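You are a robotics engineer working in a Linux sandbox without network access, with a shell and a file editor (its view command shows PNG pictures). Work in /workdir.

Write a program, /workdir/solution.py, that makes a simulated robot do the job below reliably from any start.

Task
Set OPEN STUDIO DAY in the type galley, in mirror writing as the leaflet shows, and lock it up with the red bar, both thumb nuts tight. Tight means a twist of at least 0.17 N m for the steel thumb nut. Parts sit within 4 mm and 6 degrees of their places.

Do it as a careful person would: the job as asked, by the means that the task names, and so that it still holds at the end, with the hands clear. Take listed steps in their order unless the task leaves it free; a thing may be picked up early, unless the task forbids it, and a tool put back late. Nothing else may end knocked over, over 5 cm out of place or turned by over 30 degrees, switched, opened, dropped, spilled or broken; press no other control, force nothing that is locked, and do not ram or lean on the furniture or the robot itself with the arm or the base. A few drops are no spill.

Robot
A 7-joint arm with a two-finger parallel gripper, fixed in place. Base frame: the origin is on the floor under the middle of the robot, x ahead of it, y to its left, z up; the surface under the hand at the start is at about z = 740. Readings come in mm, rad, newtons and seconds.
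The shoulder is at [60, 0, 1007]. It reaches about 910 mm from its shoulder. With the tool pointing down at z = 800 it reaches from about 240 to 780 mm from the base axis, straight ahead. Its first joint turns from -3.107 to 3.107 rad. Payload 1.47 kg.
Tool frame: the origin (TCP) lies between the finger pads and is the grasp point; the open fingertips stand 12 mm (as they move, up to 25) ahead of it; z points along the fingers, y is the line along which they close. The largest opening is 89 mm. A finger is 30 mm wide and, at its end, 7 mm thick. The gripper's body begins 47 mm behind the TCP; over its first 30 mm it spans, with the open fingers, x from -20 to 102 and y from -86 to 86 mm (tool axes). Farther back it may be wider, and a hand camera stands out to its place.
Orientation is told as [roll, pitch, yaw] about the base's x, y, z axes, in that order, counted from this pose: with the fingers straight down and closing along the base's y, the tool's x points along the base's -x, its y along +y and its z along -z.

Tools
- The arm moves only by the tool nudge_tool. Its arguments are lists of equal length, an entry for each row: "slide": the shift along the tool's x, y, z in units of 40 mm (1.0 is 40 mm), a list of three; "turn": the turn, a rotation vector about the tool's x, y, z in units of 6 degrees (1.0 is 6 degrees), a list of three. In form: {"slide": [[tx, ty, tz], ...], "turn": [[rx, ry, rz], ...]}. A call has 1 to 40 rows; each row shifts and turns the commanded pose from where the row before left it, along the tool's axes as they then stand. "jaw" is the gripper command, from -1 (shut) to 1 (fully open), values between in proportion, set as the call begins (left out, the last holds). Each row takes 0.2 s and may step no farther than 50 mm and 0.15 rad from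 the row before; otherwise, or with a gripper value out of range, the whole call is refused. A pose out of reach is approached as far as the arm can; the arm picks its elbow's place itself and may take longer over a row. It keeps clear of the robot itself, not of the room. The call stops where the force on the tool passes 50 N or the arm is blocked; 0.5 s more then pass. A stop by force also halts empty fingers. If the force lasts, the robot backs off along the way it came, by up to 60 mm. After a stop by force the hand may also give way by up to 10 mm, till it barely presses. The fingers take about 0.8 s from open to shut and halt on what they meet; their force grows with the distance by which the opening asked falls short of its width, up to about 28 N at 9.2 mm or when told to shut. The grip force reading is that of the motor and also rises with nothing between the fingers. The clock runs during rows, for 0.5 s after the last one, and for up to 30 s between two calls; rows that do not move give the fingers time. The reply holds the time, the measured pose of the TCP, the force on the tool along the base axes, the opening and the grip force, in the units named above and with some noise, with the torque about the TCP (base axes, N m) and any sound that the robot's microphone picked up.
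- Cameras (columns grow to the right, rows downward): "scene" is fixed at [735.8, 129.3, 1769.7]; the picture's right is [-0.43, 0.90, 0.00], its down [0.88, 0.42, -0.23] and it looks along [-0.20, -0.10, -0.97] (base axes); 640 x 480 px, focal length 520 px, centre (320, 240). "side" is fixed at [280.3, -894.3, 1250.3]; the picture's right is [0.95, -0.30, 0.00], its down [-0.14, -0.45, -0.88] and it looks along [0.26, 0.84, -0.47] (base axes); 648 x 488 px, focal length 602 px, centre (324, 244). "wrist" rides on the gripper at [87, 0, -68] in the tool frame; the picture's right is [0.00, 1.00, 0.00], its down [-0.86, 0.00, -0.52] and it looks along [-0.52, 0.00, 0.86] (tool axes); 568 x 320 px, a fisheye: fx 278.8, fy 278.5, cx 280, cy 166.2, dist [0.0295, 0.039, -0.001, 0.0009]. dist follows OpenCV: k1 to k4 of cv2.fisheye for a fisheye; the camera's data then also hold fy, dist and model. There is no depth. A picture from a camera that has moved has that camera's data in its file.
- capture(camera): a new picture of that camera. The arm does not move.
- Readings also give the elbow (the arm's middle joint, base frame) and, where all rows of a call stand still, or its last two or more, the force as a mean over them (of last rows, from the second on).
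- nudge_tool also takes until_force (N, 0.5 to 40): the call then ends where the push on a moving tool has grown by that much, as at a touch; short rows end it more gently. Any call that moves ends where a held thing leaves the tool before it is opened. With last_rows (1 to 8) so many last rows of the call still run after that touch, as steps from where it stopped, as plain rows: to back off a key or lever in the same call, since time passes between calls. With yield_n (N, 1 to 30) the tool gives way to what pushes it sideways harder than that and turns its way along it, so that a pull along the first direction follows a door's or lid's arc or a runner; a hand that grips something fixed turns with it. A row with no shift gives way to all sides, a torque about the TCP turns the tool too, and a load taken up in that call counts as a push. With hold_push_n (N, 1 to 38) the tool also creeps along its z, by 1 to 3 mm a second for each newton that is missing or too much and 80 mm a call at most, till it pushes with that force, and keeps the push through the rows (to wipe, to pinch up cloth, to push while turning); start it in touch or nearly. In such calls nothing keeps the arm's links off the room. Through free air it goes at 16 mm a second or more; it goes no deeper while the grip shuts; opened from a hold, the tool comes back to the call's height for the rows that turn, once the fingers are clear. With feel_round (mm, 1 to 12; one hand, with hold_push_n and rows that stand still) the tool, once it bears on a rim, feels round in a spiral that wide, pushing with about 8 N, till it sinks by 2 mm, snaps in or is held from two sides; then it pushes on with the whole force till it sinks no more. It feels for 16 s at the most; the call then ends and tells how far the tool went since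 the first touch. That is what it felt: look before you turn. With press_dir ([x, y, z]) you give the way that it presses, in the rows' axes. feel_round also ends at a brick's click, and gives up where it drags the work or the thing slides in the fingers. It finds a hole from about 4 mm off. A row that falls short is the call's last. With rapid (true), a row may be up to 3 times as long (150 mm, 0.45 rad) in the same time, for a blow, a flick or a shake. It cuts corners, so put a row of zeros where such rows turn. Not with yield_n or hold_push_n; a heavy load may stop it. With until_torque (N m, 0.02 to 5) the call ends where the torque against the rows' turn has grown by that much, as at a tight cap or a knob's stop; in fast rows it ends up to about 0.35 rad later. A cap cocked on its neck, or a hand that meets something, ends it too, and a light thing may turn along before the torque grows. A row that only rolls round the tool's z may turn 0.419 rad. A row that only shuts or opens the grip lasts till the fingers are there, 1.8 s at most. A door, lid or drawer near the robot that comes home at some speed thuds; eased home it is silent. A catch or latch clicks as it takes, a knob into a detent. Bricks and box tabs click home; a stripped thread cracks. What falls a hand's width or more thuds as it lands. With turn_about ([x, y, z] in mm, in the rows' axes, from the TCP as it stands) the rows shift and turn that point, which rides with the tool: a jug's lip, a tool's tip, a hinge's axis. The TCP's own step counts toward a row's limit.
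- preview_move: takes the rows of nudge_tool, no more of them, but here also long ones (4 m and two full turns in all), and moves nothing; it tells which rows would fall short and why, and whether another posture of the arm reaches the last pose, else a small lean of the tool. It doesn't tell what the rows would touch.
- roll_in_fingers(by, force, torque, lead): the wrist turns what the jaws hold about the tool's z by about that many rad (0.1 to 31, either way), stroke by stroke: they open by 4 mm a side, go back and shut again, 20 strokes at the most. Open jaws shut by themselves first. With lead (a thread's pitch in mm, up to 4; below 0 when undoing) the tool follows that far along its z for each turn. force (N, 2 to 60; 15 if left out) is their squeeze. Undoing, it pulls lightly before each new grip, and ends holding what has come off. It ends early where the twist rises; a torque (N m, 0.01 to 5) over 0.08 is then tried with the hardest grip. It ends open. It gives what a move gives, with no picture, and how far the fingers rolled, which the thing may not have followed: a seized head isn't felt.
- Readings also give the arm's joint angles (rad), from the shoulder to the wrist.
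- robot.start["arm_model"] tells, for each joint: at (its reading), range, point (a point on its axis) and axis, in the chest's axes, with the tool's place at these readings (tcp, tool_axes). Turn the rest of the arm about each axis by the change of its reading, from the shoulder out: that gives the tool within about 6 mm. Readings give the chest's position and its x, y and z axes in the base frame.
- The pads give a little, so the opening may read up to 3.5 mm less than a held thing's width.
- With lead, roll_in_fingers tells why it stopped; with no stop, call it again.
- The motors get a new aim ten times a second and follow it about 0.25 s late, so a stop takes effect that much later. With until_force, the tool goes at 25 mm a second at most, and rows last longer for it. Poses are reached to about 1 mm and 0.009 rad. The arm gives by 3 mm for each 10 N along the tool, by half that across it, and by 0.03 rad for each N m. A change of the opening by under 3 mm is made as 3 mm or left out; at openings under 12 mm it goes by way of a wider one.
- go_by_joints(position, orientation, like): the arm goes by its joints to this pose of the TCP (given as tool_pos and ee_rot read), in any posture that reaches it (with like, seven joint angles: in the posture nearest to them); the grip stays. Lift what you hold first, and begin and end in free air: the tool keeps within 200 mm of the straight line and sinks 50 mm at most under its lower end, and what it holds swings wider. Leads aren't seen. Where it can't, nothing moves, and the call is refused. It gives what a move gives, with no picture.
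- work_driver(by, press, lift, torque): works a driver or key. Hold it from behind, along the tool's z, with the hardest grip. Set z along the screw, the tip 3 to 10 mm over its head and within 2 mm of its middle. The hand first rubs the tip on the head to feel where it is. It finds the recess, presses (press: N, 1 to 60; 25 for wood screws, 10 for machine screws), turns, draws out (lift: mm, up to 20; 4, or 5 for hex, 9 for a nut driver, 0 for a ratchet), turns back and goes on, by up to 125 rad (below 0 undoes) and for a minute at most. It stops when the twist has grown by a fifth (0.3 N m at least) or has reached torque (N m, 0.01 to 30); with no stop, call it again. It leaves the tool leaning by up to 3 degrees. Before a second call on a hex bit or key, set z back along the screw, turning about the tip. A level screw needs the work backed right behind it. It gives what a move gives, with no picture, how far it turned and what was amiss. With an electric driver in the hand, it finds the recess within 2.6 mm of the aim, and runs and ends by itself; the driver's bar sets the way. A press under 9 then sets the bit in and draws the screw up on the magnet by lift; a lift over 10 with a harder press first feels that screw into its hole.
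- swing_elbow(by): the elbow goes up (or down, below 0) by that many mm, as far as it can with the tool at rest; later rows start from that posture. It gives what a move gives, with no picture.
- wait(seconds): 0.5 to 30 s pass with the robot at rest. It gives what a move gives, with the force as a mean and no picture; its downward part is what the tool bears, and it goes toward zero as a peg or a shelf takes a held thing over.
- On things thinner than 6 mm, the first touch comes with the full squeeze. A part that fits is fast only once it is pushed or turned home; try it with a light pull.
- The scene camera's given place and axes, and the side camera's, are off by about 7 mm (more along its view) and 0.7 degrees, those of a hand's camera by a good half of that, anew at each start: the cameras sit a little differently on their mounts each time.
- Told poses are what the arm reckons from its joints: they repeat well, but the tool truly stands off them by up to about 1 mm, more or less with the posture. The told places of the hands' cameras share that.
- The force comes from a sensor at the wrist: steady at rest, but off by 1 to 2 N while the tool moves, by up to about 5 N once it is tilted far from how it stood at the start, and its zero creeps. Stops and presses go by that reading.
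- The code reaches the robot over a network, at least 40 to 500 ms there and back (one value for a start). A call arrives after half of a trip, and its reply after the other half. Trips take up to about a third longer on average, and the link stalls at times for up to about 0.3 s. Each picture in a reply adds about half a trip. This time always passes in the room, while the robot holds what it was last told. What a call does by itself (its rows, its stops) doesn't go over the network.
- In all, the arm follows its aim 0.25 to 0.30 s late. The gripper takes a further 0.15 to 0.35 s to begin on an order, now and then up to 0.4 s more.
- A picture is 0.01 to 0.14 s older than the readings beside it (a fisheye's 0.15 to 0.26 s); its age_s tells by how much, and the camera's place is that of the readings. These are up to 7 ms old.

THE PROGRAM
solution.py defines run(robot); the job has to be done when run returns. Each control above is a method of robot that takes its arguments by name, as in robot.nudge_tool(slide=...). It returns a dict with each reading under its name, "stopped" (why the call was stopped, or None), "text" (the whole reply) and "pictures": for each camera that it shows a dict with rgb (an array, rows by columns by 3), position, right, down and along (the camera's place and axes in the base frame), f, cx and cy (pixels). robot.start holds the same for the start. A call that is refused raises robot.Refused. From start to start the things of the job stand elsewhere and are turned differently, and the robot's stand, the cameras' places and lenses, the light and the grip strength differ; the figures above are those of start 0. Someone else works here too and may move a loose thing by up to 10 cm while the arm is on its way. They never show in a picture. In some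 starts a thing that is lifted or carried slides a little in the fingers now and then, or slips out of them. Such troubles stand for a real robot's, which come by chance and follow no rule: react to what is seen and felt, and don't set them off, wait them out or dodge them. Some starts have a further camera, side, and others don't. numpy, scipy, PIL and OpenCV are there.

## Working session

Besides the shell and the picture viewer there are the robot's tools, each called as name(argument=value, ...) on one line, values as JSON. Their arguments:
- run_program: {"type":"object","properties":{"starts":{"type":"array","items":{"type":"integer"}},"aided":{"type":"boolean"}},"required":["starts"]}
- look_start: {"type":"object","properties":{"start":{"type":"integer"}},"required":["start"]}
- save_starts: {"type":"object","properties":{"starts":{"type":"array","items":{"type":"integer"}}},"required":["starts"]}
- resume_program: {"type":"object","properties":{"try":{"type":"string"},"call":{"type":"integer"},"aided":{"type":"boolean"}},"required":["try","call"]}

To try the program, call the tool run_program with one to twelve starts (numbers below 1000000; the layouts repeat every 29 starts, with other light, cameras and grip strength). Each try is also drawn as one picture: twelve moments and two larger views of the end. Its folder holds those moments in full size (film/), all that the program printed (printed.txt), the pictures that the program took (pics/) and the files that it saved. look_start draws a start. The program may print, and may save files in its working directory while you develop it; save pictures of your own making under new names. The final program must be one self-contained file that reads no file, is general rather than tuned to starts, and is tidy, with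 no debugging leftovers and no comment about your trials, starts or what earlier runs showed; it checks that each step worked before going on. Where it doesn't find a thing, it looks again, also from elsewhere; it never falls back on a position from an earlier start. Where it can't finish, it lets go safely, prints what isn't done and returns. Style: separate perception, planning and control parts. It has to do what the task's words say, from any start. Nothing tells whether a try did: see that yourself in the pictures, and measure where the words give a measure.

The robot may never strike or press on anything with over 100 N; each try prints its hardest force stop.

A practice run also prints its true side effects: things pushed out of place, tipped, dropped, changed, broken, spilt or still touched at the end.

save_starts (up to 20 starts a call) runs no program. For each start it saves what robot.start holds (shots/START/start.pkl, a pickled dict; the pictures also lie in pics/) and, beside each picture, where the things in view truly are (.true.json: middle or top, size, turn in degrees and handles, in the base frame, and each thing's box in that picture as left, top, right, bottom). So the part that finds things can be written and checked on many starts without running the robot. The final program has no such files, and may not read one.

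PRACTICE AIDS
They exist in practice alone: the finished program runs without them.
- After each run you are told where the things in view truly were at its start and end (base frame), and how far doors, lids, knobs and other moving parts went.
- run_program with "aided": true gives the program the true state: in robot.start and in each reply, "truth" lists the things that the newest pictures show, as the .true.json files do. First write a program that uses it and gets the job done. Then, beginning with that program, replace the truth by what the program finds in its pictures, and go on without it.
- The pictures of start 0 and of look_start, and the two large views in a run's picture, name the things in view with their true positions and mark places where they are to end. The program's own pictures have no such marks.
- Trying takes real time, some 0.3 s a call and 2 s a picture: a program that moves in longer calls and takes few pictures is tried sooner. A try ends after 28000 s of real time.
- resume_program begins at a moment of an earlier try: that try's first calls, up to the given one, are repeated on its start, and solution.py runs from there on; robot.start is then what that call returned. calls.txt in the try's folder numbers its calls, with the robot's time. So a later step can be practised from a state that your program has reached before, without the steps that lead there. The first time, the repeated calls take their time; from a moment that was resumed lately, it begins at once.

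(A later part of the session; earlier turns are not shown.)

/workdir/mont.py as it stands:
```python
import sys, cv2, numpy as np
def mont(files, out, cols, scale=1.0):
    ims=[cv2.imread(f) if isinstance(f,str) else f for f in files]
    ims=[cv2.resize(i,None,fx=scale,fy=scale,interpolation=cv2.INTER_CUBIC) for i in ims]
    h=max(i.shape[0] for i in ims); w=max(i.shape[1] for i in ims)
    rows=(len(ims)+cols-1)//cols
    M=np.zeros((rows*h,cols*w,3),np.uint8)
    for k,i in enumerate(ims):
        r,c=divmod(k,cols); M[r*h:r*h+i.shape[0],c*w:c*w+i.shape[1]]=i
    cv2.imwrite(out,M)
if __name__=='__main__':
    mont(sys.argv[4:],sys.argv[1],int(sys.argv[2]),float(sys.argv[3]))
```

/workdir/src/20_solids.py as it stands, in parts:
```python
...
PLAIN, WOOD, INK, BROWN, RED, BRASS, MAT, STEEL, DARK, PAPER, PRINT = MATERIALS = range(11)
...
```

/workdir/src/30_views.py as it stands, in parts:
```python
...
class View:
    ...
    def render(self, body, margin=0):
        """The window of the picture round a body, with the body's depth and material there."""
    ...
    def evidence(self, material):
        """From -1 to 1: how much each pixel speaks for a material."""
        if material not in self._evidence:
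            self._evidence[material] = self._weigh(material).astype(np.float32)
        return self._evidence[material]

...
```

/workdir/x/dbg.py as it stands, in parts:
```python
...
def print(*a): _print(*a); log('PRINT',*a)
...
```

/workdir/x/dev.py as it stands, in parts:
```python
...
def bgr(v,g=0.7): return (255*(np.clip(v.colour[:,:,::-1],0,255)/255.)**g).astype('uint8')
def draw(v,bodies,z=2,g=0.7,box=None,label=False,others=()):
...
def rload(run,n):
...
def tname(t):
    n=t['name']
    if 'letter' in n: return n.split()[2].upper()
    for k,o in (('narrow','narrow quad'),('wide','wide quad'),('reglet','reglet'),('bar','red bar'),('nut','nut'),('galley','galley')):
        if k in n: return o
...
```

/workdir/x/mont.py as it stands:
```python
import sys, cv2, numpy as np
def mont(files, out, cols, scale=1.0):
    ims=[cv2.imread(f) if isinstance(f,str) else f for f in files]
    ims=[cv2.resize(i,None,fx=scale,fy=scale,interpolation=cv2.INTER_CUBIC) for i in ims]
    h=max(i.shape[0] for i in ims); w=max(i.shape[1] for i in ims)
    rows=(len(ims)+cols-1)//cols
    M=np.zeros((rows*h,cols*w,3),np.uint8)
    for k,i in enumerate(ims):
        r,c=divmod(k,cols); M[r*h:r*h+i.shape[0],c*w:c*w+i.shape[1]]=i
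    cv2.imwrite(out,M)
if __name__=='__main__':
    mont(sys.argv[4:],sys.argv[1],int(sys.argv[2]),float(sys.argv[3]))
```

View /workdir/runs/015_start1/film.png

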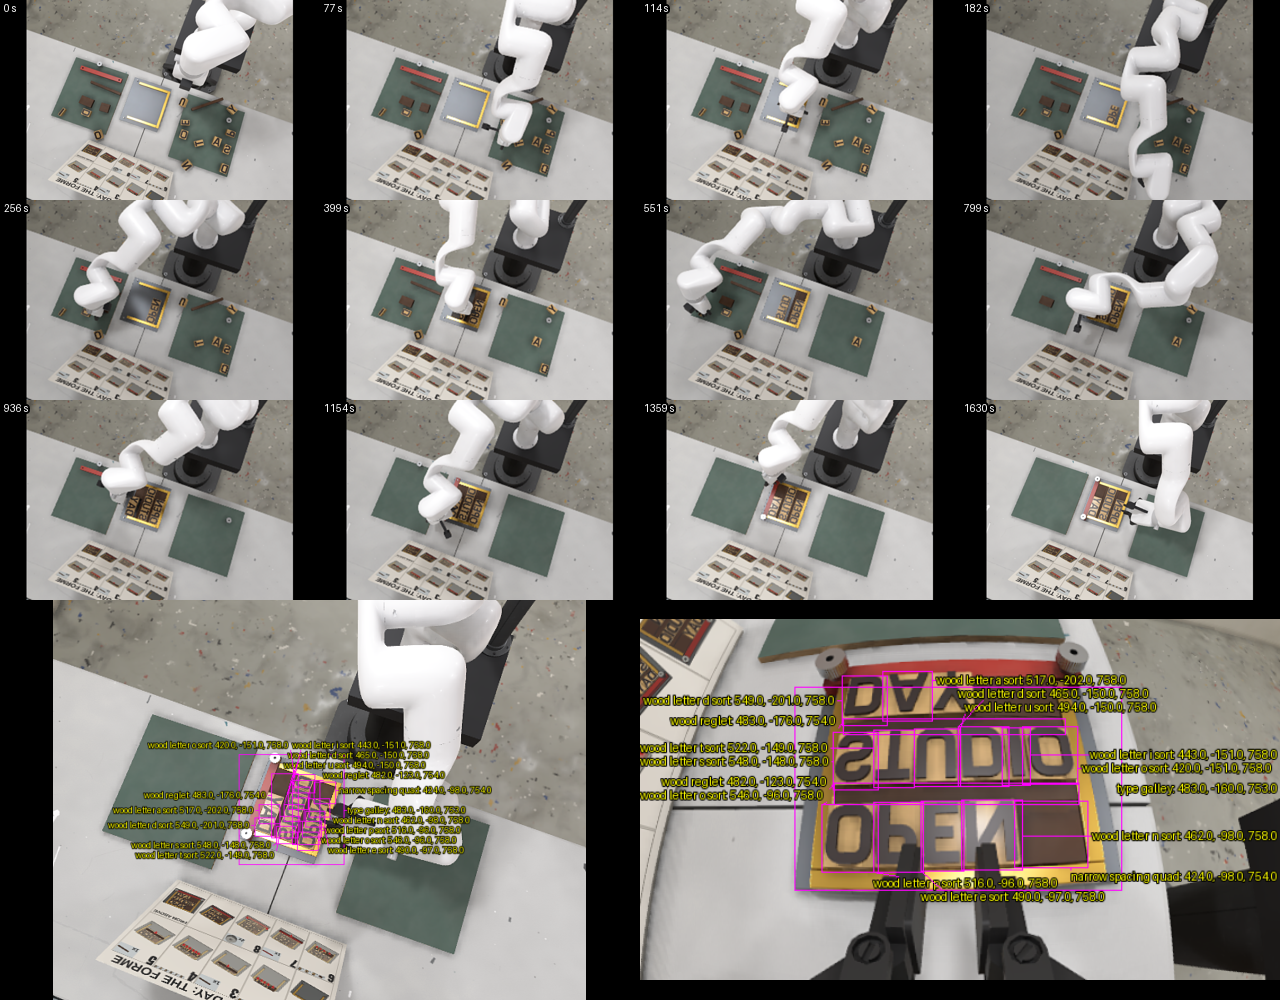

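```bash
cd /workdir; tail -1 runs/015_start0/log.txt; ls -l --time-style=full-iso runs/015_start1/ | head -8; grep -v "view \|confirm" runs/015_start1/log.txt | grep "down\|packed\|pushed\|set \|closed\|PRINT\|==" | head -90 | cut -c1-130
```

```text
1845 2993 DONE real 3484.64 cpu 323.56
total 30408
-rw-r--r-- 1 agent agent   15348 1970-01-01 00:00:00.000000000 +0000 calls.txt
drwxr-xr-x 2 agent agent    4096 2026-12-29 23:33:14.997155773 +0000 film
-rw-r--r-- 1 agent agent 1514408 1970-01-01 00:00:00.000000000 +0000 film.png
-rw-r--r-- 1 agent agent   28238 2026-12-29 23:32:30.881153912 +0000 log.txt
-rw-r--r-- 1 agent agent   99838 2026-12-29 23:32:28.949153830 +0000 moves.txt
drwxr-xr-x 2 agent agent   12288 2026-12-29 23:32:29.751881684 +0000 pics
-rw-r--r-- 1 agent agent      36 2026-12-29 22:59:47.717071109 +0000 printed.txt
26 35 == slot 0 O [558.66 57.78 760.02] 1.20
39 90 packed [64.46 48.65 13.60] [-0.40 0.20 -0.60] TOUCH
41 93 down O 0.90 [2.39 -0.84 0.90] 3.00 TOUCH
44 96 set O [0.67 -14.44 0.000] 0.001
44 96 == slot 1 P [479.66 257.52 760.02] 1.00
57 121 packed [34.59 48.51 14.08] [-2.40 0.50 0.20] None
59 124 down P 0.49 [3.06 -0.54 0.49] 3.00 TOUCH
62 127 set P [0.64 -14.23 0.000] 0.001
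62 127 == slot 2 E [505.29 45.90 760.02] 1.00
75 149 packed [8.40 48.42 13.63] [-0.50 -0.100 0.000] TOUCH
77 152 down E 0.132 [2.20 -0.88 0.132] 3.00 TOUCH
80 155 set E [0.24 -14.44 0.000] 0.001
87 170 == rearrange N [682.85 116.36 759.60] 0 False
109 212 == slot 3 N [514.89 71.31 760.02] 0.75
122 239 packed [-18.12 47.43 14.10] [-0.80 -0.20 -0.30] TOUCH
124 241 down N 0.40 [4.27 -1.55 0.40] 3.00 TOUCH
127 244 set N [0.64 -15.65 0.000] 0.012
127 244 == slot 4 narrow quad [570.17 -333.56 756.27] 0.94
140 268 packed [-56.61 41.69 22.57] [-0.50 0.000 -0.30] TOUCH
142 272 down narrow quad -0.178 [1.61 -1.41 -0.178] 1.17 TOUCH
145 276 set narrow quad [1.12 -21.47 0.000] 0.004
145 276 == slot 5 reglet [386.69 115.76 756.27] 0.87
164 308 down reglet 0.196 [-0.101 -0.31 0.196] 1.55 TOUCH
167 311 set reglet [1.24 -41.50 0.000] 0.000
173 329 pushed reglet 3.08 [0.50 -0.90 -0.30] TOUCH
178 338 closed ((narrow quad [-0.57 0.34 0.000] 0.001) (reglet [-0.138 0.53 0.000] 0.006) (P [1.41 0.42 0.000] 0.001) (O [1.75 0.1
178 338 == slot 6 S [553.31 262.29 760.02] 1.08
191 363 packed [65.97 -3.11 14.09] [0.000 0.100 -0.60] TOUCH
193 366 down S 0.189 [1.46 -0.71 0.189] 3.00 TOUCH
196 369 set S [0.32 -13.82 0.000] 0.007
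196 369 == slot 7 T [571.76 135.37 760.02] 1.87
209 395 packed [38.92 -3.16 13.80] [-0.20 -0.100 0.30] TOUCH
211 397 down T 0.70 [2.55 -0.58 0.70] 3.00 TOUCH
214 400 set T [-0.70 -14.34 0.000] 0.005
223 418 == slot 8 U [419.08 6.38 760.04] 1.86
227 425 PRINT Setback: the U is not where it was.
241 457 == slot 8 U [417.78 5.06 757.64] 1.95
254 490 packed [11.22 -3.53 14.14] [0.50 0.30 -0.40] None
256 493 down U 0.64 [3.39 -0.95 0.64] 3.00 TOUCH
259 496 set U [-0.80 -13.50 0.000] 0.003
259 496 == slot 9 D [638.42 276.35 760.02] 0.99
272 522 packed [-18.66 -3.63 13.56] [0.30 0.20 -0.40] None
274 524 down D 0.66 [2.52 -0.73 0.66] 3.00 TOUCH
277 528 set D [-1.00 -14.27 0.000] 0.002
277 528 == rearrange I [658.55 -513.77 760.02] 0 True
302 588 == slot 10 I [608.32 77.53 760.02] 2.01
315 612 packed [-38.94 -3.00 14.48] [0.100 0.000 -0.50] None
317 615 down I 0.88 [5.76 0.26 0.88] 3.00 TOUCH
320 618 set I [1.54 -13.75 0.000] 0.000
327 633 == rearrange O [697.43 -311.24 759.55] 0 False
350 679 == slot 11 O [608.45 76.92 760.02] 0.94
363 703 packed [-61.50 -3.67 26.72] [-0.50 0.100 -0.40] None
365 707 down O 1.02 [0.61 -0.78 1.02] 1.37 TOUCH
368 711 set O [0.38 -14.17 0.000] 0.004
368 711 == slot 12 reglet [479.93 -367.36 756.27] 0.83
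387 741 down reglet 1.07 [0.24 -0.128 1.07] 1.55 TOUCH
390 744 set reglet [1.16 -35.72 0.000] 0.004
396 761 pushed reglet 3.65 [0.80 -1.40 -0.90] TOUCH
401 769 closed ((narrow quad [-0.56 -0.062 0.000] 0.002) (reglet [-0.25 0.65 0.000] 0.010) (reglet [-0.136 -0.39 0.000] 0.002) (P 
401 769 == slot 13 D [621.98 -404.49 760.02] 1.21
416 806 packed [65.56 -55.96 14.25] [0.000 -0.30 -0.30] TOUCH
418 809 down D 0.45 [1.96 0.61 0.45] 3.00 TOUCH
421 812 set D [0.87 -13.46 0.000] 0.007
421 812 == slot 14 A [536.78 209.72 760.02] 0.87
435 839 packed [33.11 -55.81 13.75] [-0.100 0.100 -0.100] TOUCH
437 842 down A 0.153 [2.62 -0.20 0.153] 3.00 TOUCH
440 845 set A [0.164 -14.51 0.000] 0.001
440 845 == slot 15 Y [369.77 231.62 760.02] 1.03
454 875 packed [0.48 -55.55 13.25] [-0.40 -0.30 0.100] TOUCH
456 877 down Y 0.151 [3.25 0.33 0.151] 3.00 TOUCH
459 881 set Y [0.70 -13.84 0.000] 0.001
459 881 == slot 16 wide quad [572.40 -426.77 756.27] 0.86
473 905 packed [-45.04 -61.72 22.88] [-1.40 0.100 -0.50] None
475 910 down wide quad 0.034 [2.67 0.171 0.034] 1.18 TOUCH
478 913 set wide quad [1.19 -19.98 0.000] 0.002
485 928 pushed wide quad 3.56 [0.30 -1.60 -0.30] TOUCH
492 945 pushed Y 3.51 [-0.100 -1.20 0.20] TOUCH
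500 960 pushed A 3.33 [0.20 -1.20 0.100] TOUCH
507 977 pushed D 2.83 [0.20 -1.10 -0.100] TOUCH
512 984 closed ((wide quad [0.36 -0.28 0.000] 0.004) (narrow quad [-0.68 0.120 0.000] 0.005) (reglet [-0.129 0.85 0.000] 0.008) (r
512 984 == slot 17 red bar [423.69 -415.78 755.37] 3.08
563 1064 == slot 18 nut [425.04 232.81 758.37] 0.82
576 1087 nut down 20.08 [-0.055 0.23 6.38] [0.51 -0.56 25.84] TOUCH
615 1317 == slot 19 nut [380.15 -440.56 759.88] 0.85
635 1351 nut down 21.10 [0.130 -0.21 7.40] [0.76 0.50 26.63] TOUCH
```

```bash
cd /workdir && grep -v "confirm\|KEY" runs/015_start0/log.txt | awk '/view/{v=v" "$4;next}{if(v)print "   views"v; v=""; print}' | sed -n '5,50p' | cut -c1-150; cat > x/r1.py <<'E'
from dev import *
ims=[]
for n in (13,14,15):
    v,B=rload('015_start0',n); ims.append(draw(v,B.parts,z=1,others=B.parts))
    print([(t['centre'],t['tilt']) for t in v.truth if tname(t)=='O'])
cv2.imwrite('/workdir/v/a.png',np.hstack(ims))
E
cd x; python r1.py
```

```text
31 80 gripped O 40.00 40.00 [0.27 0.180 -0.26] [3.55 -0.050 20.80]
33 81 STOP nudge_tool stopped in row 12: the held thing left the tool; the commanded pose is  now the measured one 
33 84 PRINT Setback: the O slipped out.
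   views 13 14 15 16 17 18 19 20 21 22 23 24 25 26 27 28 29 30 31 32 33 34 35 36 37 38 39 40 41 42 43 44 45 46 47 48 49 50 51 52 53
126 246 == slot 0 O [609.22 -3.62 770.71] 0.78
   views 54
132 259 gripped O 40.00 40.00 [0.44 0.23 -0.120] [-2.57 1.43 19.82]
134 261 STOP nudge_tool stopped in row 5: the held thing left the tool; the commanded pose is  now the measured one 
134 262 PRINT Setback: the O slipped out.
   views 55 56 57 58 59 60 61 62 63 64 65 66 67 68 69 70 71 72 73 74 75 76 77 78 79 80 81 82 83 84 85 86 87 88 89 90 91 92 93 94 95 96 97 98 99 100 10
305 545 == slot 0 O [730.87 -260.47 760.99] 1.46
   views 134
311 568 gripped O 40.00 40.00 [0.070 0.53 0.130] [-4.63 -1.25 20.58]
   views 135
315 573 held O 0.67 slid 0.68 72.50 [-0.25 0.000 -0.25] [-0.000 0.002 0.000]
315 573 room 2.55
318 582 packed [63.96 47.48 13.09] [0.60 1.30 -0.20] TOUCH
320 584 down O 1.09 [1.81 -1.59 1.09] 3.00 TOUCH
   views 136
323 588 set O [0.84 -15.58 0.000] 0.002
323 588 == slot 1 P [720.02 186.01 760.50] 1.22
   views 137
329 602 gripped P 40.00 40.00 [-0.080 0.44 1.14] [-4.66 1.74 21.80]
   views 138
333 609 held P 0.53 slid 0.56 59.50 [0.51 -0.000 -0.042] [-0.000 0.007 -0.000]
333 609 room 2.73
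336 617 packed [35.11 47.73 14.11] [0.70 2.70 -0.40] None
338 620 down P 0.32 [3.51 -1.39 0.32] 3.00 TOUCH
   views 139
341 624 set P [1.44 -15.81 0.000] 0.001
341 624 == slot 2 E [661.41 75.00 760.50] 1.01
   views 140
347 635 gripped E 40.00 40.00 [0.010 0.50 0.170] [-7.05 -1.96 20.70]
   views 141
351 640 held E 0.70 slid 0.71 63.50 [-0.042 -0.000 -0.40] [-0.000 0.012 -0.002]
351 640 room 2.52
354 648 packed [8.93 47.72 13.26] [0.000 1.70 -0.20] TOUCH
356 651 down E 1.06 [1.64 -1.26 1.06] 3.00 TOUCH
   views 142
359 654 set E [0.58 -15.48 0.000] 0.005
359 654 == slot 3 N [569.31 105.55 760.50] 0.72
   views 143
365 666 gripped N 40.00 40.00 [0.24 0.32 -0.120] [2.35 2.23 21.00]
   views 144
369 671 held N 0.64 slid 0.64 75.50 [0.092 0.000 0.124] [0.000 0.006 -0.001]
369 671 room 3.46
[([610.0, -3.0, 771.0], 0), ([731.0, -261.0, 761.0], 0)]
[([610.0, -3.0, 771.0], 0), ([731.0, -261.0, 761.0], 0)]
[([610.0, -3.0, 771.0], 0), ([731.0, -261.0, 761.0], 0)]
```

View /workdir/v/a.png

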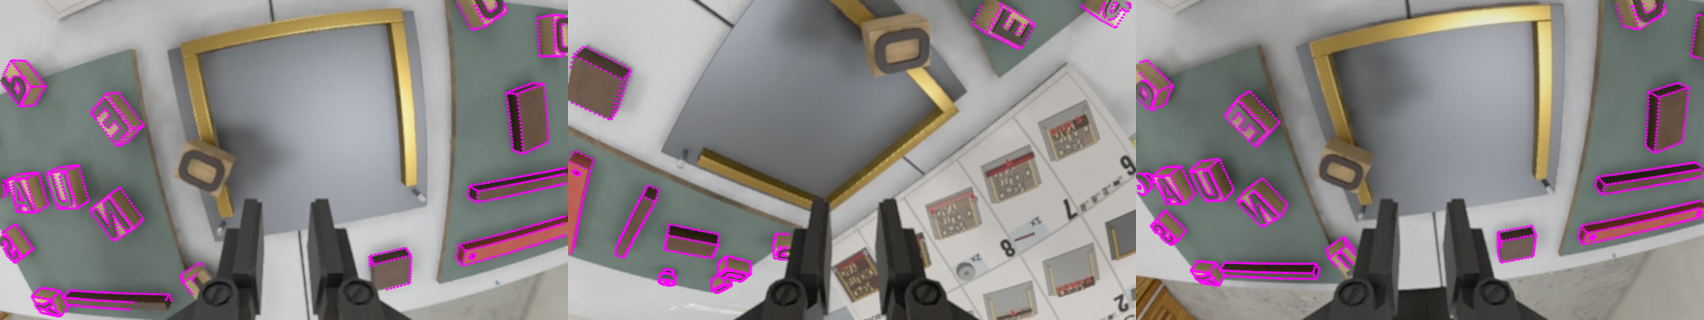

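```bash
cd /workdir && grep -v "view \|confirm\|settle" runs/015_start1/log.txt | awk '$1>=512 && $1<=562' | cut -c1-150; awk '($1>=517 && $1<=519)||$1==531||$1==542||$1==553||$1==558||$1==559||($1>=614&&$1<=619)' runs/015_start1/moves.txt | cut -c1-230; awk '($1>=49&&$1<=54)' runs/015_start0/moves.txt | cut -c1-230; grep -h -i "strok" runs/0{08,09,10,11}*/printed.txt | cut -c1-250 | head
```

```text
512 984 closed ((wide quad [0.36 -0.28 0.000] 0.004) (narrow quad [-0.68 0.120 0.000] 0.005) (reglet [-0.129 0.85 0.000] 0.008) (reglet [-0.27 -0.76 0
512 984 == slot 17 red bar [423.69 -415.78 755.37] 3.08
518 995 gripped red bar 20.10 20.00 [0.28 0.28 0.120] [32.11 1.14 -24.83]
522 1006 held red bar 0.58 slid 0.64 73.00 [0.82 0.000 -0.88] [-0.000 -0.008 0.002]
522 1006 room 0.141
531 1018 thread 14.39 [0.021 -0.30 14.39] TOUCH
533 1020 held red bar 0.67 slid 0.67 73.00 [0.051 0.000 -0.157] [0.000 0.004 -0.000]
533 1020 room -0.041
542 1032 thread 15.49 [0.57 -0.110 15.49] TOUCH
544 1034 held red bar 0.66 slid 0.66 73.00 [0.125 0.000 0.031] [0.000 -0.003 -0.001]
544 1034 room -0.015
553 1046 thread 14.72 [-0.71 0.69 14.72] TOUCH
555 1048 held red bar 0.64 slid 0.64 73.00 [0.065 -0.000 -0.120] [-0.000 -0.000 -0.000]
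555 1048 room -0.093
558 1053 thread 10.90 [-0.42 0.36 10.90] None
517 994 nudge [424.90 -385.30 780.20] g[-66.39 -222.44 34.68] r[0.001 0.000 -1.54] f[0.20 0.30 0.100] t[-0.050 0.030 -0.010] w38.0 j[-1.13 0.49 0.34 1.99 -0.24 0.69 -2.24] n11 
518 995 nudge [424.90 -385.20 780.20] g[-66.39 -222.34 34.68] r[0.001 0.000 -1.54] f[0.40 0.30 0.100] t[-0.090 0.050 -0.030] w20.1 j[-1.13 0.49 0.34 1.99 -0.24 0.69 -2.24] n1 
519 997 nudge [424.50 -385.80 819.30] g[-66.81 -222.93 73.78] r[0.001 0.002 -1.54] f[0.100 0.40 -1.40] t[-0.020 0.000 -0.010] w20.1 j[-1.15 0.42 0.36 1.98 -0.20 0.78 -2.27] n4 
531 1018 nudge [456.60 -236.50 790.80] g[-31.20 -74.57 45.28] r[0.005 0.003 0.033] f[0.30 0.50 -1.30] t[-0.070 0.080 -0.010] w20.1 j[-0.35 0.27 -0.185 2.27 0.089 0.61 2.50] n10 ['stopped in row 8']
542 1032 nudge [457.40 -236.00 791.90] g[-30.52 -74.17 46.38] r[0.005 0.007 0.026] f[0.000 0.30 -1.10] t[-0.040 0.020 0.000] w20.1 j[-0.34 0.27 -0.194 2.26 0.091 0.62 2.52] n10 ['stopped in row 7']
553 1046 nudge [456.00 -235.10 791.00] g[-31.80 -73.23 45.48] r[0.000 0.004 0.025] f[0.000 0.20 -1.70] t[-0.040 0.040 -0.010] w20.1 j[-0.33 0.27 -0.20 2.27 0.091 0.61 2.52] n10 ['stopped in row 8']
558 1053 nudge [456.20 -235.60 787.10] g[-31.48 -73.75 41.58] r[0.000 0.004 0.033] f[-0.30 0.80 0.60] t[-0.040 0.010 0.000] w20.1 j[-0.33 0.28 -0.20 2.27 0.096 0.60 2.50] n10 
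559 1054 nudge [456.40 -235.90 786.90] g[-31.29 -74.05 41.38] r[0.000 0.004 0.033] f[0.000 -0.80 2.00] t[-0.050 -0.080 -0.030] w25.1 j[-0.33 0.28 -0.20 2.27 0.098 0.60 2.50] n1 
614 1317 nudge [385.90 -425.90 848.40] g[-104.59 -263.20 102.88] r[-0.21 -0.28 -0.27] f[0.100 0.20 -0.100] t[-0.070 -0.010 -0.040] w19.5 j[-0.194 0.29 -0.70 2.27 0.47 0.33 2.19] n13 
616 1319 swing [386.00 -425.80 848.30] g[-104.49 -263.10 102.78] r[-0.21 -0.28 -0.27] f[0.000 0.20 0.000] t[-0.070 -0.020 -0.040] w19.5 j[-0.194 0.29 -0.70 2.27 0.47 0.33 2.19] n0 
617 1321 nudge [386.00 -425.80 848.30] g[-104.49 -263.10 102.78] r[-0.21 -0.28 -0.27] f[0.100 0.30 0.000] t[-0.080 -0.010 -0.040] w42.2 j[-0.194 0.29 -0.70 2.27 0.47 0.33 2.19] n1 
618 1327 nudge [382.20 -441.00 827.30] g[-108.63 -278.21 81.78] r[-0.002 -0.024 -3.03] f[0.100 0.20 0.100] t[-0.040 0.000 -0.010] w42.2 j[-0.86 0.43 -0.077 1.89 0.016 0.84 -1.06] n29 
49 114 nudge [449.50 293.40 909.00] g[-394.37 -154.43 163.00] r[0.004 0.20 -2.80] f[0.30 -0.100 -0.30] t[0.020 0.020 0.000] w20.0 j[-0.25 0.016 0.92 2.27 -0.127 0.68 0.42] n6 
51 116 swing [449.50 293.10 908.90] g[-394.07 -154.44 162.90] r[0.004 0.20 -2.80] f[0.30 0.000 -0.20] t[0.010 0.030 -0.010] w20.0 j[-0.25 0.014 0.92 2.27 -0.126 0.68 0.42] n0 
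52 118 nudge [626.90 289.10 902.40] g[-381.36 22.55 156.40] r[0.000 0.35 -2.80] f[0.100 0.100 0.000] t[-0.010 0.000 -0.010] w20.0 j[-0.140 0.51 0.71 1.79 -0.60 0.67 0.53] n6 
54 120 swing [625.90 289.80 902.40] g[-382.11 21.58 156.40] r[0.000 0.35 -2.80] f[0.50 0.40 0.20] t[-0.050 0.070 -0.010] w20.0 j[-0.035 0.47 0.58 1.80 -0.50 0.64 0.47] n0 
strokes: 7
dict_keys(['stopped', 'clock', 'tool_pos', 'ee_rot', 'force', 'mean force', 'wrist_torque', 'gripper_width', 'grip_force', 'joint angles', 'elbow', 'chest position', 'chest axes', 'fingers rolled', 'strokes'])
strokes: 6
dict_keys(['stopped', 'clock', 'tool_pos', 'ee_rot', 'force', 'mean force', 'wrist_torque', 'gripper_width', 'grip_force', 'joint angles', 'elbow', 'chest position', 'chest axes', 'fingers rolled', 'strokes'])
strokes: 4
dict_keys(['stopped', 'clock', 'tool_pos', 'ee_rot', 'force', 'mean force', 'wrist_torque', 'gripper_width', 'grip_force', 'joint angles', 'elbow', 'chest position', 'chest axes', 'fingers rolled', 'strokes'])
```

```bash
cd /workdir && cat > x/r1.py <<'E'
from dev import *
ims=[]
for run,n in (('015_start0',13),('015_start0',55),('015_start1',30),('015_start1',60)):
    v,B=rload(run,n); w,d,m=v.render(B.galley); M=np.zeros(v.colour.shape[:2],bool); M[w]=m==BRASS
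    e=v.evidence(WOOD); b=v.evidence(BRASS); br=v.evidence(BROWN)
    print(M.sum(),(e[M]>0).mean(),(b[M]>0).mean(),(b[M]>e[M]).mean(),(br[M]>0).mean())
    ims.append(np.hstack([bgr(v),(np.dstack([br,b,e])*127+127).astype('uint8')]))
cv2.imwrite('/workdir/v/a.png',np.vstack(ims))
E
cd x; python r1.py
```

```text
9192 0.8481288076588338 0.7328111401218451 0.17667536988685814 0.008920800696257615
8891 0.7831515015183894 0.7065571926667417 0.1517264649645709 0.0
12787 0.6009228122311723 0.5137248768280285 0.0823492609681708 0.01063580198639243
11327 0.5065772049086255 0.3467820252494041 0.10532356316765251 0.06877372649421735
```

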